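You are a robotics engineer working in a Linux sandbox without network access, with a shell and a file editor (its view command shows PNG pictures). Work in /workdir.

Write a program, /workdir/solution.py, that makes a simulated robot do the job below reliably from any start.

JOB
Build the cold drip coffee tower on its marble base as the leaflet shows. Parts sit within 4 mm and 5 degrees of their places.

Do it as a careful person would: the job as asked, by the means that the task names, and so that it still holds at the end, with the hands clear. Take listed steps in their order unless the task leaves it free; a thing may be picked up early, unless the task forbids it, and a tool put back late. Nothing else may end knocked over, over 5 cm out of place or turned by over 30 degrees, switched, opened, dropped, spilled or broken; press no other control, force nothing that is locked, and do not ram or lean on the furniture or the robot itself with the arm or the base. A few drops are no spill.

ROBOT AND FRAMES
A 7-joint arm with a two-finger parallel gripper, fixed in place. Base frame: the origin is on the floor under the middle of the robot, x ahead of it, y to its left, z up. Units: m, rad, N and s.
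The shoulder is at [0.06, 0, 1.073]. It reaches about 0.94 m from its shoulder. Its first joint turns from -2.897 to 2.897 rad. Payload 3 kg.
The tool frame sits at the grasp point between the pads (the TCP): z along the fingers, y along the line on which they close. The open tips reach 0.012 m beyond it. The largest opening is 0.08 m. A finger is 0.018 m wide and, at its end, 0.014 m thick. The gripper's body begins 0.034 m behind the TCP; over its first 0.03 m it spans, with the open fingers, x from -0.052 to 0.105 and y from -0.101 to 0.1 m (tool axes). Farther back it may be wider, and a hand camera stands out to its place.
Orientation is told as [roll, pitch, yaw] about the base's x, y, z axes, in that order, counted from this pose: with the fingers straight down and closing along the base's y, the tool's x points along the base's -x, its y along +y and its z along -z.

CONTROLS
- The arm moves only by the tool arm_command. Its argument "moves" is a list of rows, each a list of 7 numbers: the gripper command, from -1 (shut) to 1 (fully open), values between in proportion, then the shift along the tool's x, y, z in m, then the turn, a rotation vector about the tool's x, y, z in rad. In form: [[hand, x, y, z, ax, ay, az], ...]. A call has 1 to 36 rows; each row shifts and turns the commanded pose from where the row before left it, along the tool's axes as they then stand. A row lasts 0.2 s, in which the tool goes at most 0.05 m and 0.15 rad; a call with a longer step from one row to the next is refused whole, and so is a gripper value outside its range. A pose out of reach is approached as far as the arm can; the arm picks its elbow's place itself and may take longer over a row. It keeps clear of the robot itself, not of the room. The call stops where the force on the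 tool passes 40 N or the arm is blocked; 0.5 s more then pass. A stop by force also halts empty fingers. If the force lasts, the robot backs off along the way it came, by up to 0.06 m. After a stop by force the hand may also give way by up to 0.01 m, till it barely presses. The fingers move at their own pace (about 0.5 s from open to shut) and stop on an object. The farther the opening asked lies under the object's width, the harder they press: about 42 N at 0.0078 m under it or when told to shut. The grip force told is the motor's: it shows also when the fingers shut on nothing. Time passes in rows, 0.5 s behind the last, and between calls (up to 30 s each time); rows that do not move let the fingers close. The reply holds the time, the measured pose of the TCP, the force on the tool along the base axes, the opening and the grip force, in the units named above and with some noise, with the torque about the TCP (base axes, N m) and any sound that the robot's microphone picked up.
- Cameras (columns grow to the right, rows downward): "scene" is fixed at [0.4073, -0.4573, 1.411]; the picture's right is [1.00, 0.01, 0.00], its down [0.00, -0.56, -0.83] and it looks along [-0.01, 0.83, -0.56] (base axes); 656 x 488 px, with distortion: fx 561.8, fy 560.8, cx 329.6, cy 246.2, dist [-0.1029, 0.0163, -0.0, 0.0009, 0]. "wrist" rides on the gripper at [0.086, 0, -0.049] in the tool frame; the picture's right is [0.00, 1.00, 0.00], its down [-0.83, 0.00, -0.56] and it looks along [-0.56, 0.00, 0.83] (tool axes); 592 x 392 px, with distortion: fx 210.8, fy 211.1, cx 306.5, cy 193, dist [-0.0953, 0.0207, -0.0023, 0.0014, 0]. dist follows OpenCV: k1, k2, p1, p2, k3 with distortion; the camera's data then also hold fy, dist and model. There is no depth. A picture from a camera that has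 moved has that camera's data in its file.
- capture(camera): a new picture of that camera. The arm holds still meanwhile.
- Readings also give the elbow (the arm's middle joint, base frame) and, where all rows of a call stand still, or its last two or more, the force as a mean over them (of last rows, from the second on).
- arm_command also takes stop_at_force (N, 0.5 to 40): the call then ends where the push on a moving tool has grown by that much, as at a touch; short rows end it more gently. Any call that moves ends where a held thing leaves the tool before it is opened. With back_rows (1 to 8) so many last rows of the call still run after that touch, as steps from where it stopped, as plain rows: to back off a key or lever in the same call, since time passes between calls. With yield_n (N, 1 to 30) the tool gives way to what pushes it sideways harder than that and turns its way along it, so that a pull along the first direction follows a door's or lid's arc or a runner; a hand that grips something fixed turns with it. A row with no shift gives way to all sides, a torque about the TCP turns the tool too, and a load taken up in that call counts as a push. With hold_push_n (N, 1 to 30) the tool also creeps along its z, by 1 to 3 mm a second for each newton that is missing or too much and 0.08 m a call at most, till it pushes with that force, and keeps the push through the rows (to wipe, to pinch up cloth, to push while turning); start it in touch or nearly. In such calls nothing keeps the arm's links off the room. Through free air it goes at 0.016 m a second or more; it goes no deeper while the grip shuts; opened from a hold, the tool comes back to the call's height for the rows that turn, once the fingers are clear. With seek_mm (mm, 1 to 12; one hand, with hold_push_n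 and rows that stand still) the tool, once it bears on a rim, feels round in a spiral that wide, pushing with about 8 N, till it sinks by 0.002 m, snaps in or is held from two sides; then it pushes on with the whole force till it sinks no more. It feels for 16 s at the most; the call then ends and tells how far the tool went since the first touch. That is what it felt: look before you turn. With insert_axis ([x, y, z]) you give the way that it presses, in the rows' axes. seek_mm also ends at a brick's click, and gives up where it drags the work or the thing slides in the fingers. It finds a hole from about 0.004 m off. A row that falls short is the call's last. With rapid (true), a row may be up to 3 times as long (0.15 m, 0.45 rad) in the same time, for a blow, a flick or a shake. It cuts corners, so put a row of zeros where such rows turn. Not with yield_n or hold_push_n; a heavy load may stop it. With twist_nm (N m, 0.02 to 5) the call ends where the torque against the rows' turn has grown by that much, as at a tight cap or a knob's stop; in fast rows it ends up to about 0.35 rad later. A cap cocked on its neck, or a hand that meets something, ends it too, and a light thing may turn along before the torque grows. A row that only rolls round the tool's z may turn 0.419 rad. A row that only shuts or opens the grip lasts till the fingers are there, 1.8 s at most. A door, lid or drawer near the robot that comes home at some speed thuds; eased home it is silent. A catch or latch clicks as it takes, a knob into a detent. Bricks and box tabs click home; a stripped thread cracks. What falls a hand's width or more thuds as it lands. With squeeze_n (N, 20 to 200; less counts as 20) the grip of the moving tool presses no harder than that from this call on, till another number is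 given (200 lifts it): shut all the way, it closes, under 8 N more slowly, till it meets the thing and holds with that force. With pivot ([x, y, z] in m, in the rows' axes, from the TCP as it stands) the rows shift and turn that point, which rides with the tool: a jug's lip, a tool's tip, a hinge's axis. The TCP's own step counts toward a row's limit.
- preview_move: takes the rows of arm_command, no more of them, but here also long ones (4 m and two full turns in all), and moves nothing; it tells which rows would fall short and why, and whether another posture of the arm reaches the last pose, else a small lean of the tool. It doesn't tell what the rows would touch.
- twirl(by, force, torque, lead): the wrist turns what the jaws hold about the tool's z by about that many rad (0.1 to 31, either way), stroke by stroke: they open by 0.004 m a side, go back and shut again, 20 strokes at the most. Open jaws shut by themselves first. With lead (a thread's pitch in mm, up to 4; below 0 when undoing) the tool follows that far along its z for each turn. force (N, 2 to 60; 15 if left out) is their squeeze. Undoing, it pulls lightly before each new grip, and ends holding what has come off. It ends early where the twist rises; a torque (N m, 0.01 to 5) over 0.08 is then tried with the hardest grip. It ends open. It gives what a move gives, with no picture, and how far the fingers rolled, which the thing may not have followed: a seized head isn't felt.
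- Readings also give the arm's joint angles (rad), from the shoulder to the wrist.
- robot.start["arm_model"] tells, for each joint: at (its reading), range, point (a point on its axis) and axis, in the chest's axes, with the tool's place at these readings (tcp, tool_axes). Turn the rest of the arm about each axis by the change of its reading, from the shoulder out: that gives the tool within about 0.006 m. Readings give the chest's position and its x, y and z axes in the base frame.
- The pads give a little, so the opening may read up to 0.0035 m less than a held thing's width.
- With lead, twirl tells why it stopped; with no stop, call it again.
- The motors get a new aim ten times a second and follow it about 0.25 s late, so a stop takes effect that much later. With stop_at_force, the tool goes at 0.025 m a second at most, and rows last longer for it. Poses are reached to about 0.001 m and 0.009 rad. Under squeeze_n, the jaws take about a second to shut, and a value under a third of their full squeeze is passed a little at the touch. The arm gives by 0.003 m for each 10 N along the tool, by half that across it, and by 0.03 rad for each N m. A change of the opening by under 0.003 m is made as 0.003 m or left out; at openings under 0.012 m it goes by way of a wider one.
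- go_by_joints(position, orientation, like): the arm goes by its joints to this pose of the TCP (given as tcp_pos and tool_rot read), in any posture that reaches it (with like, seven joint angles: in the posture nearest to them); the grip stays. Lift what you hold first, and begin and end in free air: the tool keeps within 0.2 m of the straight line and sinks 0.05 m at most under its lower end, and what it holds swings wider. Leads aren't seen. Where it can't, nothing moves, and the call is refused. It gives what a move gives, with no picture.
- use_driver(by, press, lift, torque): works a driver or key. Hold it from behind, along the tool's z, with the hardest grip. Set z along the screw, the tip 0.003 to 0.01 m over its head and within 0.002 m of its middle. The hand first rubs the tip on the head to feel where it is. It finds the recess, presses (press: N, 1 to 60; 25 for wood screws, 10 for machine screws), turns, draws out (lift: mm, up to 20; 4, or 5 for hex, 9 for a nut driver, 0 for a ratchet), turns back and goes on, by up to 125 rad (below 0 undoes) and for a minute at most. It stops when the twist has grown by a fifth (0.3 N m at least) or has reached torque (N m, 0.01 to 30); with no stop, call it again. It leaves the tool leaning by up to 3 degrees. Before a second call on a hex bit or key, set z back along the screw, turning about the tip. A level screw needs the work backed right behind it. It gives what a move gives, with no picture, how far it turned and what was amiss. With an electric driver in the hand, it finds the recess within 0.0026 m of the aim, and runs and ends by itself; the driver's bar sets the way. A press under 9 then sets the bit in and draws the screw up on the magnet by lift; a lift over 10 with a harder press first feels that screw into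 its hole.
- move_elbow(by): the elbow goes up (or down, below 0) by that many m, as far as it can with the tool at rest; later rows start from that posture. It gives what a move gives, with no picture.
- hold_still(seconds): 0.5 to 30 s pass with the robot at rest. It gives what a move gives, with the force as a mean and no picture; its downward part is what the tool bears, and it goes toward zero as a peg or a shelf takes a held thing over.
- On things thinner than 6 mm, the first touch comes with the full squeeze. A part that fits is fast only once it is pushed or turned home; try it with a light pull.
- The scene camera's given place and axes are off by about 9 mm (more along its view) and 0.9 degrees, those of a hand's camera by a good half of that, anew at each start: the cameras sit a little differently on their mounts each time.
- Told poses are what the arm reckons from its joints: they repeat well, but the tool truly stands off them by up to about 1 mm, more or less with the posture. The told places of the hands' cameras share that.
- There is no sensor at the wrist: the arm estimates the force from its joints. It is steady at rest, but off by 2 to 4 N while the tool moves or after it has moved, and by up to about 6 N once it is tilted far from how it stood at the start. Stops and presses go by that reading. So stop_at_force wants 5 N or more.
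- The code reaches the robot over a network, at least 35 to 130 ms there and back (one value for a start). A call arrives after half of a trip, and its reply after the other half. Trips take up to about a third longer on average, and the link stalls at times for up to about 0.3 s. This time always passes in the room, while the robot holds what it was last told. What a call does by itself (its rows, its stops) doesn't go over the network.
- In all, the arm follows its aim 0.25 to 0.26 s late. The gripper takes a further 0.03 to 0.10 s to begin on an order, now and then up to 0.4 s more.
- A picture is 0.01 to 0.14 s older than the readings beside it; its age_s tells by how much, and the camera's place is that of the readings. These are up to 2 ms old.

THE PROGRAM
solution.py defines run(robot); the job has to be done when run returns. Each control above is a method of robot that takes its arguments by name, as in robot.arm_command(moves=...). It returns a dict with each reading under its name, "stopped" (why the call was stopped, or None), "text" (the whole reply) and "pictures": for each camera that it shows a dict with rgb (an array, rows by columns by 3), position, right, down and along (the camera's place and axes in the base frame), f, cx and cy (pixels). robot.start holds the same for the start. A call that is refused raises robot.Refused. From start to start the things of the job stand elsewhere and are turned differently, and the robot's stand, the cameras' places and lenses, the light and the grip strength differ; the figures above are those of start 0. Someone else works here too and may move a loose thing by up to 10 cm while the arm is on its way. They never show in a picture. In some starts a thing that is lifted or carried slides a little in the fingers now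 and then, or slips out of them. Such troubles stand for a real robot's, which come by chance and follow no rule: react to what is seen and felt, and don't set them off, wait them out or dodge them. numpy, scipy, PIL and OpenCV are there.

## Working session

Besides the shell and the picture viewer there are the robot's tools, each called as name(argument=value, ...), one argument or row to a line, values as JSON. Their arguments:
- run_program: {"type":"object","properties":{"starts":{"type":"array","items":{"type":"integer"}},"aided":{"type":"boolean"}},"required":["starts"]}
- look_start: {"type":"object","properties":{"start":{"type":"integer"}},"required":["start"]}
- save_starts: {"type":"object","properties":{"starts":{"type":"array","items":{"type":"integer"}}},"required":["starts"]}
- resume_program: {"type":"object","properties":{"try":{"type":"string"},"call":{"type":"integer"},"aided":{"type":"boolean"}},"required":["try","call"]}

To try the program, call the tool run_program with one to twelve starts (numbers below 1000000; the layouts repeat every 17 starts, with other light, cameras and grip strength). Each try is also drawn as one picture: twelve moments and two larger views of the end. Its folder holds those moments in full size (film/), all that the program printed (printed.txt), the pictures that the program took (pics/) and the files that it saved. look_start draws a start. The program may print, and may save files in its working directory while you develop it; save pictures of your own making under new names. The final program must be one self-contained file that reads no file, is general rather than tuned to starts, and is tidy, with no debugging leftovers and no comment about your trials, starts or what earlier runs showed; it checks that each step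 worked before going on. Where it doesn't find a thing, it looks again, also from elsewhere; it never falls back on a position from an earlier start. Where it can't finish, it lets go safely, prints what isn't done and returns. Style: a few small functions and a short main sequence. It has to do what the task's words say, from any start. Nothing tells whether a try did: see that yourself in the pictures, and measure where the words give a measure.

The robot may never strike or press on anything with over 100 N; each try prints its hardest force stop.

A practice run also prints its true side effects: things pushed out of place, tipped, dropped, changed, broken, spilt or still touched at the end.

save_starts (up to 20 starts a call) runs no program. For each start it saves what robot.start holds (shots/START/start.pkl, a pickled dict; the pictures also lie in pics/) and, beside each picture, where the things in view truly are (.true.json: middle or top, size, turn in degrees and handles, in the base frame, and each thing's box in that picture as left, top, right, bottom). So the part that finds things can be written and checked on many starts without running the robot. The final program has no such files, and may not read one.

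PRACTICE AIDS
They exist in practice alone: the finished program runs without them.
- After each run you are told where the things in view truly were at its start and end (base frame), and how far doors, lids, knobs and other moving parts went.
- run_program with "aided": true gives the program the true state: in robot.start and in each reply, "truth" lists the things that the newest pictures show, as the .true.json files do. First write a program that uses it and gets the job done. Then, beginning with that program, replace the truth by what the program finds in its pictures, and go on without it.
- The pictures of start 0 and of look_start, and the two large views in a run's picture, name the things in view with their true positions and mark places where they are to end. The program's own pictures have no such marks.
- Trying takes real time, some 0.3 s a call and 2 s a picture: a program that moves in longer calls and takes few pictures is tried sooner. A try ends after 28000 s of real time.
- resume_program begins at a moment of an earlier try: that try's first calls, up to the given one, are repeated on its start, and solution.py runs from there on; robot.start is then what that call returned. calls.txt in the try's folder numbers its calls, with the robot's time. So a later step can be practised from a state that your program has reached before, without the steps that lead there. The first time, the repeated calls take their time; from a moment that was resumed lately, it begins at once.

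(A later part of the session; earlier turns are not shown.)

```bash
cd /workdir; for d in $(ls runs | grep ^036); do echo == $d; grep -E 'TROUBLE|DROP|FALLEN|MOVE|bed|stopped|miss [0-9][0-9]' runs/$d/log.txt | awk '!(/bed -1000 -1000|within reach/ && n++>1)' | grep -v slipped | cut -c1-130; done
```

```text
== 036_start172
495 DROP finial 0.118
576 DROP finial 0.0911
661 DROP bowl 0.16
754 TROUBLE no bowl was found within reach
844 TROUBLE no bowl was found within reach
== 036_start175
65 STEP 0 finial MOVE 5.44 [-1.83 -0.00]
115 stopped in row 2: the force on the tool passed its limit at 40 N (the readings are from af [0.10 -0.50 -0.60] [0.59 0.34 0.82]
544 DROP finial 0.0858
625 stopped in row 1: the held thing left the tool; the commanded pose is now the measured one [0.30 -0.50 -0.70] [0.69 0.37 0.82]
661 DROP finial 0.131
680 found ((finial FALLEN <-1.0 -0.4 -1.1 T97>)) missing ()
680 STEP 0 finial MOVE -1000 False
680  bed -1000 7.57
680 STEP 0 finial MOVE 7.57 [0.14 -0.00]
713  bed 9.65 -1000
808 DROP bowl 0.166
867 stopped in row 1: the force on the tool passed its limit at 40 N (the readings are from af [-2.00 1.30 -1.10] [0.61 0.12 1.06]
885 DROP needle 0.79
909 found ((needle FALLEN <-0.3 -0.2 -0.5 T86>)) missing ()
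909  bed 10.8 -1000
909 STEP 0 needle MOVE 10.8 [0.59 -0.70]
== 036_start179
500 DROP finial 0.089
519 found ((finial FALLEN <-0.5 -0.5 0.5 T97>)) missing ()
519  bed -1000 9.65
519 STEP 0 finial MOVE 13.2 [2.65 -0.75]
549  bed 9.65 -1000
592  bed 9.65 -1000
611 DROP finial 0.0995
630 found ((finial FALLEN <-0.5 -0.2 -0.0 T97>)) missing ()
630 STEP 0 finial MOVE 7.36 [0.03 -0.67]
653 stopped in row 6: the held thing left the tool; the commanded pose is now the measured one [1.80 -1.50 1.50] [0.42 0.23 0.87]
672 found ((finial FALLEN <-0.4 -0.2 0.7 T97>)) missing ()
672  bed 9.65 -1000
735 DROP bowl 0.132
814 DROP needle 0.79
839 found ((needle FALLEN <-0.4 -0.4 -0.5 T86>)) missing ()
839  bed 11.9 -1000
839 STEP 0 needle MOVE 11.9 [2.30 -0.70]
== 036_start184
497 DROP finial 0.153
516 found ((finial FALLEN <1.7 0.7 -0.1 T97>)) missing ()
516  bed -1000 -1000
558  bed -1000 9.65
558 STEP 0 finial MOVE 15.7 [0.10 0.19]
575 DROP finial 0.0978
594 found ((finial FALLEN <0.8 1.2 -0.8 T97>)) missing ()
594 STEP 0 finial MOVE -1000 False
594  bed -1000 9.65
594 STEP 0 finial MOVE 14.6 [3.23 -0.19]
627  bed 9.65 -1000
696 DROP bowl 0.134
716 found ((bowl FALLEN <0.6 -0.1 0.6 T62>)) missing ()
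716  bed -1000 -1000
```

```bash
cd /workdir && cat dev/drops.json && ls runs | tail -20 && cat dev/show.sh && wc -l src/*.py
```

```text
{"finial":"fall","bowl":"fall","needle":1.0,"force":1}
034_start156
034_start157
034_start158
034_start159
034_start160
034_start161
034_start162
034_start163
034_start164
034_start165
035_start166
035_start167
035_start168
035_start169
035_start170
035_start171
036_start172
036_start175
036_start179
036_start184
#!/bin/bash
# show.sh run from to : log without step lines
awk -v a=$2 -v b=$3 '$1>=a && $1<=b' /workdir/runs/$1/log.txt | grep -vE '^[0-9]+ +(\.|touch|under|tower 0|rooms|spot)|as much as was' | cut -c1-170
  306 src/a_geometry.py
  321 src/b_vision.py
  286 src/c_planning.py
  105 src/d_arm.py
  400 src/e_job.py
 1418 total
```

```bash
cd /workdir && cat src/e_job.py
```

```text
# ---------------------------------------------------------------- taking stock

class Bench:
    """The arm, and what it has seen of the things on the table."""

    def __init__(self, robot):
        self.arm = Arm(robot)
        self.tower, self.loose, self.fixed = [], [], []
        self.spots, self.tried = [], []                 # bare places on the table; grips used so far
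        self.origins = defaultdict(list)                # for each shape, the poses from which one was taken
        scene = robot.start["pictures"]["scene"]
        watched = scene["position"] + scene["along"] * (TABLE + 0.02 - scene["position"][2]) / scene["along"][2]
        self.azimuth = heading(watched - SHOULDER)      # of the middle of the work top
        self.table = np.array([[polar(r, self.azimuth + a, TABLE) for a in np.arange(-0.6, 0.6, 0.02)]
                               for r in np.arange(0.42, 0.7, 0.01)])

    @property
    def scene(self):
        return self.tower + self.loose + self.fixed

    @property
    def parts(self):
        return self.tower + self.loose + ([self.arm.load] if self.arm.load else [])

    @property
    def missing(self):
        return list((Counter(KIT) - Counter(part.shape for part in self.parts)).elements())

    @property
    def steps_left(self):
        return STEPS[max(len(self.tower) - 1, 0):]

    def view_from(self, pose):
        """Goes up, across and down to the pose, and takes a picture there."""
        arm, level = self.arm, max(self.arm.pose[2, 3], pose[2, 3])
        if apart(arm.pose, pose) > 0.03 or angle_between(arm.pose, pose) > 0.1:
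            level = crossing(arm.pose, pose, round(arm.opening, 3), self.scene, self.arm.load)
            arm.go(shaft(arm.pose, level))
            arm.swing(shaft(pose, level)[-1])
        arm.go(shaft(pose, level)[::-1], stop_at_force=2 * TOUCH)
        return arm.look()

    def tour(self, poses):
        """Pictures from these poses, taken with the fingers shut."""
        self.arm.hand = -1.0
        poses = [vantage(pose, self.scene) for pose in poses]
        return [self.view_from(pose) for pose in poses if reachable(pose)]

    def survey(self, turn=0.0):
        """Pictures of the whole work top."""
        side = 1 if wrap(coordinates(self.arm.pose)[1] - self.azimuth) < 0 else -1
        stops = [(0.49, a, -0.3) for a in (-0.75, -0.25, 0.25, 0.75)]
        stops += [(0.66, a, -0.15) for a in (0.7, 0.35, 0, -0.35, -0.7)]
        return self.tour([from_coordinates(r, self.azimuth + side * a - turn / 8, 1.06, turn, lean)
                          for r, a, lean in stops])

    def look_around(self, place):
        """Pictures of one place from several sides."""
        yaws = heading(place - SHOULDER) + np.array([-1.1, 0, 1.1, 2.2])
        return self.tour([tool_pose([*place[:2], 0.96], yaw, -0.1) for yaw in yaws])

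    def chart(self, views):
        return Map(views, polar(0.6, self.azimuth, 0), 0.66, self.table)


def calibrate(bench, views):
    """Finds the base, and from more views of it how the camera sits on the hand."""
    stops = [(0, 1.0, 0, 0), (0, 0.92, 1.3, 0), (0.04, 0.93, 0, -0.35),
             (0, 0.92, 0, 0), (0, 0.92, -1.3, 0), (-0.05, 0.93, 0, 0.25)]
    for _, base in bench.chart(views).guesses(BASE, 1):
        radius, azimuth = coordinates(base.T)[:2]
        more = bench.tour([from_coordinates(radius + out, azimuth, z, turn, lean) for out, z, turn, lean in stops])
        support = refine([base], views + more, [], leeway(10, 5, 0, 0.1), [0.005] * 3 + [0.012] * 3,
                         (8, 8, 5, 3, 2, 1, 0.7, 0.7))
        D.log("calibrated", support, D.err(base), bench.arm.mount[:3, 3] * 1000)  #D
        if support > 0.35:
            bench.tower = [base]


def update(bench, chart, fallen=False):
    """Follows the base, should it have been shifted, and adds the missing parts that the chart shows."""
    for _, base in chart.guesses(BASE, 1):
        if apart(base.T, bench.tower[0].T) > 3 * MM:
            old, moved = bench.tower[0].T, [replace(part) for part in bench.tower]
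            nudge(moved, [*(base.T - old)[:2, 3], 0, 0, 0, wrap(2 * heading((inv(old) @ base.T)[:, 0])) / 2])
            if evidence(moved, chart.views, bench.loose) > 0.3:
                bench.tower = moved
                D.log("tower followed", D.err(moved[0]))  #D
    found = find(chart, bench.missing, bench.parts, fallen)
    bench.loose += found
    D.log("found", [(p.shape.name + " FALLEN" * int(p.fallen), D.err(p)) for p in found], "missing", [s.name for s in bench.missing])  #D


def search(bench, fallen=False):
    """Looks all over for what is missing, from two sides."""
    for turn in (0.8, -0.8):
        if bench.missing:
            update(bench, bench.chart(bench.survey(turn)), fallen)


def take_stock(bench):
    for turn in (0, 0.8, -0.8):
        views = bench.survey(turn)
        calibrate(bench, views)
        if bench.tower:
            break
    else:
        raise Trouble("the base was not found")
    chart = bench.chart(views)
    update(bench, chart)
    search(bench)
    posts = [part for part in bench.loose if part.shape is POST]
    if len(posts) < 2:
        raise Trouble("the posts were not found")
    rack = rack_under(posts)
    bench.fixed = [rack] + find_cards(chart, rack, bench.parts)
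    bench.spots = bare_spots(chart, bench.loose)


# ---------------------------------------------------------------- handling a part

SIDESTEPS = [MM * r * np.array([np.cos(a), np.sin(a), 0]) for r, count in ((0, 2), (1, 4), (2, 6))
             for a in np.arange(count) * 2 * np.pi / count + r]
SNUG = np.array([0.7 * MM, MM, 0.5 * MM, 0.012, 0.005, 0.01])       # the play of a part in the fingers
FILTER_DROP = 11 * MM       # the fingers have no room to take the filter any deeper into the cup


def line(start, end, step):
    """Poses from start (left out) straight to end, which is turned the same way."""
    return list(np.linspace(start, end, int(np.ceil(norm(end - start) / step)) + 1)[1:])


def pick(bench, part, grip):
    arm, rule, views = bench.arm, Part(part.shape, inv(grip) @ part.T, held=True).rule, []
    hold, wait = inv(part.T) @ grip, inv(part.T) @ standoff(part, grip)
    arm.hand = rule.opening / 40 - 1
    bench.tried.append(grip)
    bench.origins[part.shape].append(part.T)
    for height in (0.068, 0.006):
        views.append(bench.view_from(raised(part.T @ wait, height)))
        measure([part], views, bench.parts, leeway(2, 0.7, turn=0.02))
        support = support_in(views[-1], [part], bench.parts)
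        D.log(" seen", support, D.err(part))  #D
        if not support > (0.15 if part.fallen else 0.22):
            bench.loose.remove(part)
            raise Trouble(f"the {part.shape.name} is not where it was")
    bench.loose.remove(part)
    if arm.settle(raised(part.T @ wait, 0), np.zeros(3)):
        arm.lower(line(part.T @ wait, part.T @ hold, 6 * MM))
    if norm((arm.pose - part.T @ hold)[:3, 3]) > 3 * MM:
        arm.move([part.T @ wait], stop_at_force=2 * TOUCH)
        raise Trouble(f"something is in the way to the {part.shape.name}")
    arm.grip(0)
    D.log(" width", arm.opening, arm.force)  #D
    if not max(rule.width - 5, 1) < arm.opening / MM < rule.width + 4:
        arm.grip(rule.opening * MM)
        arm.move([part.T @ wait], stop_at_force=2 * TOUCH)
        raise Trouble(f"the fingers did not get the {part.shape.name}")
    arm.load = Part(part.shape, inv(arm.pose) @ part.T, held=True)
    arm.rise(0.035)
    D.drop(bench, globals())  #D


def measure_load(load, view):
    """The held part mostly sits as it was gripped, but it may have slid down, swivelled or tipped."""
    before = load.T  #D
    refit(load, [frame(-slide * view.tool[2, :3]) @ load.T for slide in np.arange(0, 22, 1.5) * MM], [view], [], SNUG)
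    support, tipped = refit(load, swivels(load), [view], [], SNUG), replace(load)
    if measure([tipped], [view], [], 4 * SNUG * [1, 0.3, 1, 0.5, 4, 0.5]) > support + 0.1:
        load.T = tipped.T
    D.log(" held", support, D.err(load, view.tool), D.change(before, load.T), "SLID" if norm((before - load.T)[:3, 3]) > 3 * MM or angle_between(before, load.T) > 0.035 else "", "tipped" if load.T is tipped.T else "")  #D


def facing(bench, goal):
    """The turn of the held part on the goal that leaves the hand the most room."""
    pose, _ = plan_placing(bench.arm.load, goal, bench.scene)
    D.log(" placing", _ * 1000, pose is not None and coordinates(pose)[3:])  #D
    if pose is None:
        raise Trouble(f"there is no room to set the {bench.arm.load.shape.name} down")
    return inv(goal) @ pose @ bench.arm.load.T


def hover(bench, goal, height):
    view = bench.view_from(raised(goal @ inv(bench.arm.load.T), height))
    measure_load(bench.arm.load, view)
    return view


def sink(bench, goal, depth, hole=None, slack=6 * MM):
    """Lowers the held part onto the goal, which lies depth under the first rim; under that rim it makes
    for a second hole, if given. Returns whether it met ground within the slack, else draws it back."""
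    arm, load = bench.arm, bench.arm.load
    pose, top = goal @ inv(load.T), depth + 3 * MM
    drop = FILTER_DROP if load.shape is FILTER and depth else 0
    shift = np.zeros(3) if hole is None else (hole - goal[:3, 3]) * [1, 1, 0]
    if arm.settle(frame(UP * top) @ pose, load.T[:3, 3]):
        arm.lower([frame(shift * (T[2, 3] - pose[2, 3] < depth - 6 * MM)) @ T
                   for T in line(frame(UP * top) @ pose, frame(UP * (drop or -slack)) @ pose, 2.5 * MM)])
    above = (arm.pose @ load.T)[2, 3] - goal[2, 3]
    D.log(" down", above * 1000, D.err(load, arm.pose), arm.force)  #D
    home = 2 * MM - slack < above < max(3.5 * MM, depth / 3)
    if not home:
        arm.rise(depth + 0.009 - above)
    return home


def let_go(bench):
    """Opens the fingers and draws them clear of the part."""
    arm = bench.arm
    part, rule, arm.load = Part(arm.load.shape, arm.pose @ arm.load.T), arm.load.rule, None
    arm.rise(arm.pose[2, 3] - arm.aim[2, 3])
    arm.grip(rule.release * MM)
    if part.shape is FILTER and arm.pose[2, 3] > TABLE + 0.1:
        arm.grip(0)
    arm.move([standoff(part, arm.aim)], stop_at_force=2 * TOUCH)


def put_down(bench, goal):
    """Leaves the held part on the table, or in the rack, and returns it."""
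    pose, shape = goal @ facing(bench, goal), bench.arm.load.shape
    depth, slack = (26 * MM, 6 * MM) if bench.fixed[0].gap(goal[:3, 3]) < 0 else (0, 26 * MM)
    for height in (0.04, 0.015):
        hover(bench, pose, depth + height)
    if not any(sink(bench, frame(sidestep) @ pose, depth, slack=slack) for sidestep in SIDESTEPS[:6]):
        raise Trouble(f"the {shape.name} cannot be put down")
    let_go(bench)
    if shape is FILTER and tilt(goal) < 1:      # let go at a slant, it tips onto its foot
        goal = upright([*goal[:2, 3], TABLE])
    bench.loose.append(Part(shape, goal))
    return bench.loose[-1]


def put_back(bench):
    """Leaves what is still held where it came from, or else on a bare spot."""
    load = bench.arm.load
    for goal in bench.origins[load.shape][-1:] + roomiest(bench.spots, bench.scene, load.shape) if load else []:
        with suppress(Trouble):
            if bench.arm.load:
                put_down(bench, goal)


# ---------------------------------------------------------------- the job

def measure_tower(bench, views, parts=()):
    """Fits the tower as a whole, then these of its parts, which have a little play."""
    measure(bench.tower, views, bench.parts, leeway(1, 0.7, 0, 0.006))
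    support = support_in(views[-1], bench.tower, bench.parts)
    D.log(" tower", support, D.err(bench.tower[0]))  #D
    if not support > 0.2:
        raise Trouble("the tower is not where it was")
    for part in parts:
        before = part.T  #D
        refine([part], views, bench.parts, leeway(0.4, 0, 0, 0.005))
        D.log(" under", part.shape.name, D.err(part), D.change(before, part.T))  #D


def set_in(bench, step):
    """Seats the held part in the tower, feeling around if it catches on a rim."""
    tower, depth = bench.tower, step.depth * MM
    spin = facing(bench, seat(step, tower))
    views = [hover(bench, seat(step, tower) @ spin, depth + 0.045)]
    measure_tower(bench, views)
    for sidestep in SIDESTEPS:
        views = [views[0], hover(bench, seat(step, tower) @ spin, depth + 0.009)]
        measure_tower(bench, views, [tower[i] for i in step.on + step.below])
        hole = tower[step.below[0]].T[:3, 3] + sidestep if step.below else None
        if sink(bench, frame(sidestep) @ seat(step, tower) @ spin, depth, hole):
            return let_go(bench)
    raise Trouble(f"the {step.shape.name} does not go in")


def inspect(bench, step):
    """Looks at the part that was just set in, from several sides if need be."""
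    view, part = bench.view_from(raised(bench.arm.pose, 0.02)), Part(step.shape, seat(step, bench.tower))
    measure(bench.tower, [view], bench.parts + [part], leeway(1, 0.7, 0, 0.006))
    goal = part.T = seat(step, bench.tower)
    support = refit(part, swivels(part), [view], bench.parts, leeway(0.6, 0, 0, 0.01))
    D.log(" placed", support, D.err(part), D.change(goal, part.T))  #D
    bench.loose.append(part)
    if not (support > 0.2 or evidence([part], [view] + bench.look_around(goal[:3, 3]), bench.tower) > 0.2):
        bench.loose.remove(part)
        raise Trouble(f"the {step.shape.name} is not seen in its place")
    if apart(part.T, goal) > 3 * MM or step.shape is SHELF and angle_between(part.T, goal) > 0.025:
        raise Trouble(f"the {step.shape.name} sits askew")
    bench.tower.append(bench.loose.pop())


def move(bench, part, goals):
    """Takes a loose part to one of these goals off the tower, if it can. Returns the part as it then rests."""
    grip, _, goal = plan_move(part, goals, bench.scene, bench.tried)
    D.log("STEP", 0, part.shape.name, "MOVE", _ * 1000, grip is not None and coordinates(grip)[3:5])  #D
    if grip is None:
        return part
    pick(bench, part, grip)
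    return put_down(bench, goal)


def lay_out(bench, part, goals, later, spots):
    """Lays a fallen part on one of the spots, if it will be easier to take to the goals from there."""
    shape, room = part.shape, plan_move(part, goals, later)[1]
    tip = min(TILTS[shape], key=lambda tip: abs(tip - tilt(part.T)))

    def room_at(bed, enough):
        first = plan_grip(part, bed, bench.scene)[1]
        return first if first <= enough else min(first, max(plan_move(Part(shape, bed), goals, later)[1], MM))

    beds = [(0, resting(shape, spot, yaw, tip)) for spot in spots for yaw in np.arange(8) * np.pi / 4]
    bed, more = best_pose(beds if room < 4 * MM else [], room_at)
    D.log(" bed", room * 1000, more * 1000)  #D
    return move(bench, part, [bed]) if more > room + 2 * MM else part


def tend(bench, part):
    """A fallen part is gripped at a slant to be set upright, for which it may first have to be laid out,
    even twice. The needle and the filter, which go inside vessels, are stood up to be gripped anew."""
    shape, tower = part.shape, list(bench.tower)
    while (step := STEPS[len(tower) - 1]).shape is not shape:
        tower.append(Part(step.shape, seat(step, tower)))
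    later = tower + [p for p in bench.loose if p is not part] + bench.fixed
    spots = [T[:3, 3] for T in roomiest(bench.spots, later, shape)]
    goals = {NEEDLE: bench.origins[NEEDLE][:1], FILTER: [resting(shape, spot, 0, 0.45) for spot in spots]
             }.get(shape, [seat(step, tower)])
    if (laid := lay_out(bench, part, goals, later, spots)) is not part:
        part = lay_out(bench, laid, goals, later, spots)
    if shape in (NEEDLE, FILTER):
        move(bench, part, goals)


def build(bench, step):
    for part in [p for p in bench.loose if p.fallen]:
        tend(bench, part)
    grip, _, part = choose(step.shape, seat(step, bench.tower), bench.loose, bench.tower + bench.fixed, bench.tried)
    D.log("STEP", len(bench.tower), step.shape.name, _ * 1000, grip is not None and coordinates(grip)[3:5])  #D
    if grip is None:
        raise Trouble(f"no {step.shape.name} was found within reach")
    pick(bench, part, grip)
    set_in(bench, step)
    inspect(bench, step)


def make_room(bench):
    """Moves aside the parts that the growing tower would put out of the hand's reach."""
    rooms = rehearse(bench.steps_left, bench.tower, bench.loose, bench.fixed)
    D.log("rooms", [(p.shape.name[:3], round(r * 1000)) for p, r in rooms.items()])  #D
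    for part in [p for p in rooms if rooms[p] < 3 * MM and p.shape not in (POST, NEEDLE) and not p.fallen]:
        others, best, goals = [p for p in bench.loose if p is not part], max(rooms[part], 0), []
        for spot in roomiest(bench.spots, bench.tower + others + bench.fixed, part.shape):
            then = rehearse(bench.steps_left, bench.tower, others + [Part(part.shape, spot)], bench.fixed)
            room = min([plan_grip(part, spot, bench.scene, bench.tried)[1]]
                       + [then[p] for p in then if then[p] < rooms.get(p, np.inf) - MM])
            D.log(" spot", spot[:2, 3], room * 1000)  #D
            if room > best + MM * len(goals):
                best, goals = room, [spot]
        if goals:
            move(bench, part, goals)


def recover(bench):
    """Puts back what is still held and looks around again."""
    here = bench.arm.pose[:3, 3]
    put_back(bench)
    if bench.arm.load:
        raise Trouble(f"the {bench.arm.load.shape.name} cannot be put down")
    update(bench, bench.chart(bench.look_around(here)), fallen=True)
    search(bench, fallen=True)


def assemble(bench):
    """Works through the steps; after a setback it looks around and takes the step again."""
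    setbacks = Counter()
    while bench.steps_left:
        try:
            if setbacks:
                recover(bench)
            make_room(bench)
            for step in bench.steps_left:
                build(bench, step)
        except (Trouble, bench.arm.robot.Refused):
            D.log("TROUBLE", sys.exc_info()[1])  #D
            setbacks[len(bench.tower)] += 1
            if setbacks[len(bench.tower)] > 4:
                raise


def run(robot):
    robot = D.wrap(robot)  #D
    bench = Bench(robot)
    try:
        take_stock(bench)
        assemble(bench)
    except (Trouble, robot.Refused) as trouble:
        print(f"Not done, because {trouble}: {', '.join(step.shape.name for step in bench.steps_left)}")
        put_back(bench)
    finally:  #D
        D.save()  #D
    with suppress(Trouble, robot.Refused):
        bench.tour([from_coordinates(0.33, bench.azimuth, 1.1, 0, 0)])      # the hand clear of the tower
    D.save()  #D
```

```bash
cd /workdir && cat src/a_geometry.py src/d_arm.py
```

```text
"""Builds the cold drip coffee tower on its marble base.

The wrist camera finds each part by its colours and measures it by laying the part's
outline over the edges in the pictures. Grips and paths are chosen for clearance, and
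each part is measured in the hand, set in by feel and looked at before the next one.
"""
from collections import Counter, defaultdict, namedtuple
from contextlib import suppress
from dataclasses import dataclass, replace
from functools import lru_cache
from itertools import combinations, product

import cv2
import numpy as np
from numpy.linalg import inv, norm
from scipy.ndimage import gaussian_filter1d, maximum_filter
from scipy.spatial.transform import Rotation

MM = 0.001
TABLE = 0.74
SHOULDER = np.array([0.06, 0.0, 1.073])
UP = np.array([0.0, 0.0, 1.0])


class Trouble(Exception):
    """A step did not go as planned."""


# ---------------------------------------------------------------- poses (4 x 4 matrices)

def frame(p=(0, 0, 0), R=np.eye(3)):
    T = np.eye(4)
    T[:3, :3], T[:3, 3] = R, p
    return T


def twist(d):
    return frame(d[:3], Rotation.from_rotvec(d[3:6]).as_matrix())


def upright(p, yaw=0.0):
    return twist([*p, 0, 0, yaw])


def tool_pose(p, yaw, lean=0.0, roll=0.0):
    """Fingers down, turned by yaw; a positive lean swings the tips forward."""
    return frame(p, Rotation.from_euler("xyz", [roll, -lean, yaw]).as_matrix() * [-1, 1, -1])


def out_of(T, P):
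    return P @ T[:3, :3].T + T[:3, 3]


def into(T, P):
    return (P - T[:3, 3]) @ T[:3, :3]


def unit(v):
    return v / np.maximum(norm(v, axis=-1, keepdims=True), 1e-12)


def heading(v):
    return np.arctan2(v[1], v[0])


def wrap(angle, low=-np.pi):
    return (angle - low) % (2 * np.pi) + low


def polar(radius, azimuth, z):
    return np.array([SHOULDER[0] + radius * np.cos(azimuth), SHOULDER[1] + radius * np.sin(azimuth), z])


def apart(A, B):
    """Horizontal distance between two poses."""
    return norm(A[:2, 3] - B[:2, 3])


def angle_between(A, B):
    return Rotation.from_matrix(A[:3, :3].T @ B[:3, :3]).magnitude()


def tilt(T):
    return np.arccos(np.clip(T[2, 2], -1, 1))


def lattice(low, high, step):
    axes = [np.linspace(a, b, int(np.ceil((b - a) / step)) + 1) for a, b in zip(low, high)]
    return np.stack(np.meshgrid(*axes, indexing="ij"), -1)


# ---------------------------------------------------------------- the kit (sizes in mm)

def circle(r, z, x=0):
    """Points and tangents of a level circle."""
    a = np.linspace(0, 2 * np.pi, int(np.clip(2 * r, 24, 64)), endpoint=False)
    return np.c_[(x + r * np.cos(a)) * MM, r * np.sin(a) * MM, z * MM + 0 * a, -np.sin(a), np.cos(a), 0 * a]


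def lines(x, y, z):
    """Points and tangents of a level rectangle with these half sizes."""
    sides = [[a, s * y, z, 1e3, 0, 0] for s in (-1, 1) for a in np.arange(3 - x, x, 6)]
    ends = [[s * x, b, z, 0, 1e3, 0] for s in (-1, 1) for b in np.arange(3 - y, y, 6)]
    return np.array(sides + ends) * MM


def patch(inner, outer, z, x=0, y=0):
    """Points at height z whose distance from a rectangle (or a point) lies in this band."""
    P = lattice((-x - outer, -y - outer, z), (x + outer, y + outer, z), 2 + x / 20).reshape(-1, 3)
    distance = norm(np.maximum(abs(P[:, :2]) - (x, y), 0), axis=1)
    return P[(distance >= inner) & (distance <= outer)] * MM


def strip(left, right, front, back):
    """Points on the table within these bounds, and their mirror images."""
    P = lattice((left, front, 0), (right, back, 0), 3).reshape(-1, 3) * MM
    return np.r_[P, P * [-1, 1, 1]]


@dataclass(eq=False)
class Shape:
    name: str
    height: float
    blocks: np.ndarray              # footprint, as rounded rectangles: half x, half y, radius
    edges: np.ndarray               # creases that show in pictures: points and tangents
    paint: list                     # what it looks like from above: colour, weight, points
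    profile: np.ndarray = None      # (radius, height) from foot to top, for turned parts
    opaque: bool = True
    bore: float = 0.0

    def gap(self, Q):
        """Distance of points (in the shape's frame) from the footprint, negative inside."""
        d = abs(Q[..., None, :2]) - self.blocks[:, :2]
        return (norm(np.maximum(d, 0), axis=-1) + np.minimum(d.max(-1), 0) - self.blocks[:, 2]).min(-1)

    def radius(self, z):
        return np.interp(z, self.profile[:, 1], self.profile[:, 0])

    def contains(self, Q):
        r, z = norm(Q[..., :2], axis=-1), Q[..., 2]
        gap = self.gap(Q) if self.profile is None else r - self.radius(z)
        return (gap < -0.3 * MM) & (r >= self.bore) & (z > 0.2 * MM) & (z < self.height - 0.2 * MM)

    def outline(self, eye):
        """The creases and, as seen from eye, the silhouette."""
        if self.profile is None:
            return self.edges
        z = np.arange(1.3 * MM, self.height, 2 * MM)
        r = self.radius(z)
        slope = (self.radius(z + 0.1 * MM) - r) / (0.1 * MM)
        cosine = (r - slope * (z - eye[2])) / max(norm(eye[:2]), 1e-6)
        z, r, slope, cosine = (np.tile(v[abs(cosine) < 0.97], 2) for v in (z, r, slope, cosine))
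        a = heading(eye) + np.arccos(cosine) * np.repeat([1, -1], len(z) // 2)
        c, s = np.cos(a), np.sin(a)
        return np.r_[self.edges, np.c_[r * c, r * s, z, unit(np.c_[slope * c, slope * s, np.ones(len(z))])]]


def turned(name, profile, circles, paint, opaque=True):
    profile = np.array(profile) * MM
    return Shape(name, profile[-1, 1], np.array([[0, 0, profile[:, 0].max()]]),
                 np.vstack([circle(*c) for c in circles]), paint, profile, opaque)


def flat(name, height, blocks, edges, paint, **more):
    return Shape(name, height * MM, np.array(blocks) * MM, np.vstack(edges), paint, **more)


def shelf_edges(z):
    ring, sides, ends = circle(43, z), lines(85, 17, z), np.r_[circle(17, z, 85), circle(17, z, -85)]
    return np.r_[circle(27.8, z), ring[abs(ring[:, 1]) > 19 * MM], ends[abs(ends[:, 0]) > 85 * MM],
                 sides[(abs(sides[:, 0]) > 42 * MM) & (sides[:, 3] > 0)]]


BASE = flat("base", 30, [(110, 60, 0)],
            [lines(110, 60, 30), circle(40.5, 36), circle(45, 36), circle(6.05, 30, 85), circle(6.05, 30, -85)],
            [("pale", 1, patch(0, 5, 30, 100, 50)), ("pale", -1, patch(12, 25, 30, 110, 60)),
             ("pale", -0.3, patch(41, 45, 36))])
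SHELF = flat("shelf", 12, [(0, 0, 43), (85, 0, 17)],
             [shelf_edges(12), shelf_edges(0), circle(6.1, 12, 85), circle(6.1, 12, -85)],
             [("dark", 0.5, patch(30, 41, 10)), ("dark", 1, patch(0, 12, 10, 85)),
              ("dark", -0.5, patch(0, 20, 6)), ("dark", -0.5, patch(26, 32, 6, 85))], bore=27.8 * MM)
RACK = flat("rack", 28, [(100, 50, 0)], [lines(100, 50, 28)], [])
PLATE = flat("card's foot", 2, [(210, 92, 0)], [lines(210, 92, 2)],
             [("pale", 0.3, strip(0, 200, -85, -30)), ("wood", -1, strip(0, 208, -90, -60)),
              ("wood", 0.5, strip(0, 208, -116, -96)), ("wood", 0.4, strip(214, 230, -90, -30)),
              ("wood", -0.4, strip(190, 206, -90, -30))])
BOARD = flat("card", 297, [(210, 4, 0)], [[e for e in lines(210, 297, 0)[:, [0, 2, 1, 3, 5, 4]] if e[2] > 0]], [])
PROPS = flat("card's props", 218, [(128, 30, 0)], [np.zeros((0, 6))], [], opaque=False)
OVERHANG = flat("card's top edge", 260, [(210, 4, 0)], [np.zeros((0, 6))], [], opaque=False)
CARAFE = turned("carafe", [(37, 0), (38.8, 3), (38.8, 46), (27.3, 64), (28, 65), (28, 77), (27, 77), (27, 82)],
                [(27.5, 64.9), (27.6, 76.8), (38.6, 1.4), (29.1, 81.9)],
                [("black", 1, patch(26.5, 29, 71)), ("black", -1, patch(36, 44, 71)), ("pale", 0.3, patch(0, 24, 30))],
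                opaque=False)
POST = turned("post", [(4.8, 0), (5.5, 2), (5.5, 26), (12.7, 26), (12.7, 136)],
              [(12.1, 135.6), (6.7, 135.7), (12.6, 26.3), (5, 0)],
              [("dark", 0.6, patch(0, 11, 136)), ("dark", 0.4, patch(0, 9, 80)), ("dark", -0.6, patch(17, 24, 136))])
CUP = turned("cup", [(26.5, 0), (26.5, 34), (32.6, 34), (32.6, 39), (27, 39), (27, 72)],
             [(27, 38.7), (32.5, 38.8), (32.6, 34.1), (27, 72), (24.8, 72), (26.7, 1.9)],
             [("brass", 1, patch(27, 32, 37)), ("pale", 0.5, patch(0, 20, 37))], opaque=False)
FILTER = turned("filter", [(22.3, 0), (22.3, 4.5), (2.4, 4.5), (2.4, 39), (6.8, 45), (6.8, 55), (6.2, 57)],
                [(22.6, 4.8), (6.5, 56.5)],
                [("pale", 1, patch(0, 20, 4)), ("pale", -1, patch(26, 33, 4))])
DISH = turned("dish", [(23, 0), (23, 6), (28, 6), (28, 18)], [(28, 18), (24.8, 18), (27.9, 6.8)],
              [("pale", 1, patch(0, 26, 14)), ("pale", -1, patch(34, 41, 14))])
FINIAL = turned("finial", [(5.1, 0), (5.7, 2), (5.7, 26), (12.9, 26), (13, 29.5), (7, 31), (10.8, 37),
                           (10.8, 46), (10, 49), (4.8, 52)],
                [(5.1, 0), (12.8, 25.7), (12.9, 29.5), (9.8, 35.2), (10.4, 48)],
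                [("brass", 1, patch(0, 9, 42)), ("brass", 0.3, patch(0, 10, 28)), ("brass", -1, patch(18, 26, 35))])
BOWL = turned("bowl", [(26.8, 0), (26.8, 22), (46, 36), (46, 85)],
              [(45.9, 85), (43.9, 85), (44.9, 34.8), (6.2, 25.8), (9.9, 25.8)],
              [("pale", 1, patch(16, 40, 45)), ("pale", -0.7, patch(0, 8, 20)), ("pale", -0.4, patch(52, 60, 70))],
              opaque=False)
NEEDLE = turned("needle", [(2.5, 0), (3.9, 12), (3.9, 51.5), (7.7, 57), (7.7, 70), (7, 71)], [(7.4, 70.5), (7.55, 56.2)],
                [("red", 1, patch(0, 6, 63)), ("red", -1, patch(14, 22, 63))])
LID = turned("lid", [(42, 0), (42, 7), (47.7, 7), (47.7, 13), (11, 14), (11, 29), (9, 32)],
             [(47.6, 7.6), (47.6, 12.8), (10.2, 30.2)],
             [("dark", 1, patch(18, 45, 13)), ("dark", -1, patch(54, 62, 8)), ("brass", 0.3, patch(0, 9, 26))])
KIT = [BASE, SHELF, SHELF, LID, POST, POST, POST, POST, NEEDLE, CARAFE, CUP, FINIAL, FINIAL, DISH, FILTER, BOWL]
# The tilts (rad) at which a part comes to rest if it falls over.
TILTS = {CARAFE: [0.93, 1.25, 1.57], POST: [1.57], CUP: [1.39, 1.75], FILTER: [1.87],
         FINIAL: [1.7], BOWL: [1.08], NEEDLE: [1.49]}

# How each part is gripped (mm): height of the fingertips, their distance from its axis,
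# the width there, the opening to come with, the opening to let go with; the most lean (rad).
Grip = namedtuple("Grip", "tips offset width opening release lean")
GRIPS = {CARAFE: Grip(65, 0, 56, 76, 70, 0.45), POST: Grip(111, 0, 26, 37, 37, 0.6),
         SHELF: Grip(1.5, 35.2, 15, 32, 28, 0.3), CUP: Grip(49, 0, 54, 72, 68, 0.45),
         FILTER: Grip(49, 0, 13.5, 30, 16, 0.15), DISH: Grip(7.5, 0, 56, 72, 68, 0.45),
         FINIAL: Grip(34, 0, 21, 38, 36, 0.6), BOWL: Grip(62, 43.2, 4, 26, 22, 0.45),
         NEEDLE: Grip(55, 0, 16, 32, 26, 0.3), LID: Grip(16.5, 0, 22, 40, 40, 0.45)}
# To lay it out better, a fallen bowl or finial can also be taken by its foot, and a finial from end to end.
FOOT_GRIPS = {BOWL: Grip(9, 0, 54, 72, 68, 0), FINIAL: Grip(10, 0, 11, 30, 24, 0)}
END_GRIP = Grip(26, 0, 52, 66, 64, 0)

# The leaflet's steps, numbered from 1 (0 is the base): the steps a part rests on, the place
# of its foot on them (mm), how deep it goes in, and the step whose hole it must find as well.
Step = namedtuple("Step", "shape on x z depth below", defaults=[[]])
STEPS = [Step(CARAFE, [0], 0, 30, 6), Step(POST, [0], 85, 4, 26), Step(POST, [0], -85, 4, 26),
         Step(SHELF, [2, 3], 0, 136, 0), Step(CUP, [4], 0, -22, 34), Step(FILTER, [5], 0, 4, 68),
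         Step(DISH, [5], 0, 65.5, 6), Step(POST, [4], 85, -14, 26, [2]), Step(POST, [4], -85, -14, 26, [3]),
         Step(SHELF, [8, 9], 0, 136, 0), Step(FINIAL, [10], 85, -14, 26, [8]), Step(FINIAL, [10], -85, -14, 26, [9]),
         Step(BOWL, [10], 0, -10, 22), Step(NEEDLE, [13], 0, 4, 22), Step(LID, [13], 0, 78, 7)]


@dataclass(eq=False)
class Part:
    shape: Shape
    T: np.ndarray               # pose of the middle of its foot; in the tool frame while it is held
    held: bool = False

    def pose(self, tool):
        return tool @ self.T if self.held else self.T

    @property
    def middle(self):
        return self.T[:3, 3] + self.T[:3, 2] * self.shape.height / 2

    @property
    def fallen(self):
        return self.T[2, 2] < 0.7

    @property
    def rule(self):
        """Of a held part: the grip that it is held by."""
        by_foot = self.shape in FOOT_GRIPS and inv(self.T)[2, 3] < 20 * MM
        return END_GRIP if abs(self.T[1, 2]) > 0.9 else (FOOT_GRIPS if by_foot else GRIPS)[self.shape]

    @property
    def top(self):
        return self.T[2, 3] + self.shape.height * max(self.T[2, 2], 0) + self.shape.blocks[0, 2] * self.fallen

    def distance(self, P):
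        """Of points from the part, negative inside. Unless it has fallen, it counts as solid down to the table."""
        Q = into(self.T, P)
        gap, above = self.shape.gap(Q), Q[..., 2] - self.shape.height
        if self.fallen:
            gap, above = norm(Q[..., :2], axis=-1) - self.shape.radius(Q[..., 2]), np.maximum(above, -Q[..., 2])
        return np.hypot(np.maximum(gap, 0), np.maximum(above, 0)) + np.minimum(np.maximum(gap, above), 0)

    def gap(self, P):
        """The same, seen from above."""
        return self.distance(P * [1, 1, 0] + UP * self.middle[2])


def resting(shape, place, yaw, tip):
    """The pose of a round part on the table, with its middle over the place and tipped toward yaw."""
    T = upright([*place[:2], TABLE], yaw) @ twist([0, 0, 0, 0, tip, 0])
    lift = (shape.profile @ [np.sin(tip), -np.cos(tip)]).max()
    return frame(UP * lift - T[:3, 2] * [1, 1, 0] * shape.height / 2) @ T


def hand_boxes(opening):
    """Corner pairs, in the tool frame, of the fingers (first six), the body and the camera."""
    w = opening / 2 / MM
    finger = np.array([[(-9, w, -4), (9, w + 14.5, 12)], [(-10, w + 3, -17), (10, w + 23, -4)],
                       [(-11, w + 8, -34), (11, w + 30, -17)]])
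    body = [[(-21, -101, -60), (21, 101, -34)], [(-26, -103, -114), (26, 103, -60)],
            [(-33, -98, -156), (33, 98, -114)], [(-45, -32, -160), (45, 32, -110)],
            [(-53, -17, -84), (-21, 17, -45)], [(26, -8, -102), (80, 8, -68)], [(76, -15, -87), (109, 15, -48)]]
    return np.r_[finger, np.sort(finger * [1, -1, 1], axis=1), body] * MM


def seat(step, tower):
    """Where the step's part belongs, given the parts already in the tower."""
    feet = [out_of(tower[i].T, np.array([step.x, 0, step.z]) * MM) for i in step.on]
    return upright(np.mean(feet, 0), heading(feet[0] - feet[-1]))


# ---------------------------------------------------------------- moving

SQUEEZE, TOUCH = 45, 8      # N


class Arm:
    """Moves the tool to poses in the base frame and takes wrist pictures."""

    def __init__(self, robot):
        self.robot, self.hand = robot, 1.0
        self.load = None            # the held part
        self.read(robot.start)
        self.aim = self.pose        # the commanded pose
        self.trim = np.zeros(3)     # what has to be added to it to make up for friction
        picture = robot.start["pictures"]["wrist"]
        axes = Rotation.from_matrix(np.c_[picture["right"], picture["down"], picture["along"]])
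        self.mount = inv(self.pose) @ frame(picture["position"], axes.as_matrix())

    def read(self, reply):
        """Takes in a reply and checks the hold. Returns whether the call ran to its end."""
        (roll, pitch, yaw), stopped = reply["tool_rot"], reply.get("stopped") or ""
        self.pose, self.opening = tool_pose(reply["tcp_pos"], yaw, -pitch, roll), reply["gripper_width"]
        self.force = np.array(reply["contact_force"])  #D
        if stopped:
            D.log("touch" if "as much as was asked" in stopped else stopped[:90], self.force, self.pose[:3, 3])  #D
            self.aim = self.pose
        if self.load and (self.opening < MM or "left the tool" in stopped):
            name, self.load, self.aim = self.load.shape.name, None, self.pose
            raise Trouble(f"the {name} has slipped out of the fingers")
        return not stopped

    def move(self, poses, rest=0, **options):
        """Follows the poses, then rests for some rows. Returns whether nothing stopped it."""
        rows = []
        for pose in poses:
            step, self.aim = inv(self.aim) @ pose, pose
            turn = Rotation.from_matrix(step[:3, :3]).as_rotvec()
            count = int(max(norm(step[:3, 3]) / 0.049, norm(turn) / 0.148)) + 1
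            shifts = Rotation.from_rotvec(-np.outer(range(count), turn) / count).apply(step[:3, 3])
            rows += [[*shift / count, *turn / count] for shift in shifts]
        rows = [[self.hand, *map(float, row)] for row in rows + [[0] * 6] * rest]
        return all(self.read(self.robot.arm_command(moves=rows[first:first + 36], squeeze_n=SQUEEZE, **options))
                   for first in range(0, len(rows), 36))

    def go(self, poses, **options):
        """Moves through free air and makes sure of arriving."""
        for _ in range(4):
            free = self.move(poses, rest=2, **options)
            shift, turn = norm((poses[-1] - self.pose)[:3, 3]), angle_between(poses[-1], self.pose)
            if free and shift < 2 * MM and turn < 0.02:
                return
            D.log("miss", shift * 1000, turn, coordinates(poses[-1]), coordinates(self.pose))  #D
            self.aim, poses = self.pose, poses[-1:]
            if not free or shift > 0.02:
                break
        raise Trouble("the arm did not get where it was sent")

    def swing(self, goal):
        """Goes to the goal by the joints, which also keeps the elbow up."""
        for angles in sweep(self.pose, goal, 1.2)[1:]:
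            pose = tool_at(angles)
            reply = self.robot.go_by_joints(position=pose[:3, 3].tolist(), orientation=orientation(pose).tolist(),
                                            like=angles.tolist())
            if not self.read(reply):
                raise Trouble("the arm was stopped on its way")
            self.aim = pose

    def settle(self, pose, tip):
        """Brings tip, a point in the tool frame, exactly where the pose has it. The joints
        stick on tiny corrections, so the same short approach is repeated with a new trim.
        Returns whether nothing was in the way."""
        aside = frame(2 * MM * (UP + unit(np.cross(UP, pose[:3, 3] - SHOULDER))))
        self.trim = np.zeros(3)
        for attempt in range(6):
            if not self.move([aside @ frame(self.trim) @ pose, frame(self.trim) @ pose], stop_at_force=TOUCH):
                return False
            miss = out_of(self.pose, tip) - out_of(pose, tip)
            D.step(self, pose, tip)  #D
            if norm(miss[:2]) < (0.25 + 0.05 * attempt) * MM:
                break
            self.trim -= 0.8 * np.clip(miss, -1.5 * MM, 1.5 * MM)
        self.trim[2] = self.aim[2, 3] - self.pose[2, 3]
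        return True

    def lower(self, poses):
        """Steps down through the poses. Returns whether nothing was in the way."""
        for pose in poses:
            free = self.move([frame(self.trim) @ pose], stop_at_force=TOUCH)
            D.step(self, pose, None)  #D
            if not free or self.pose[2, 3] - pose[2, 3] > 1.8 * MM:
                return False
        return True

    def rise(self, height):
        self.move([frame(UP * height) @ self.aim], stop_at_force=2 * TOUCH)

    def grip(self, opening):
        self.hand = float(np.clip(opening / 0.04 - 1, -1, 1))
        self.move([], rest=3)

    def look(self):
        picture = self.robot.capture(camera="wrist")["pictures"]["wrist"]
        return View(picture, self.pose, self.opening, self.mount)
```

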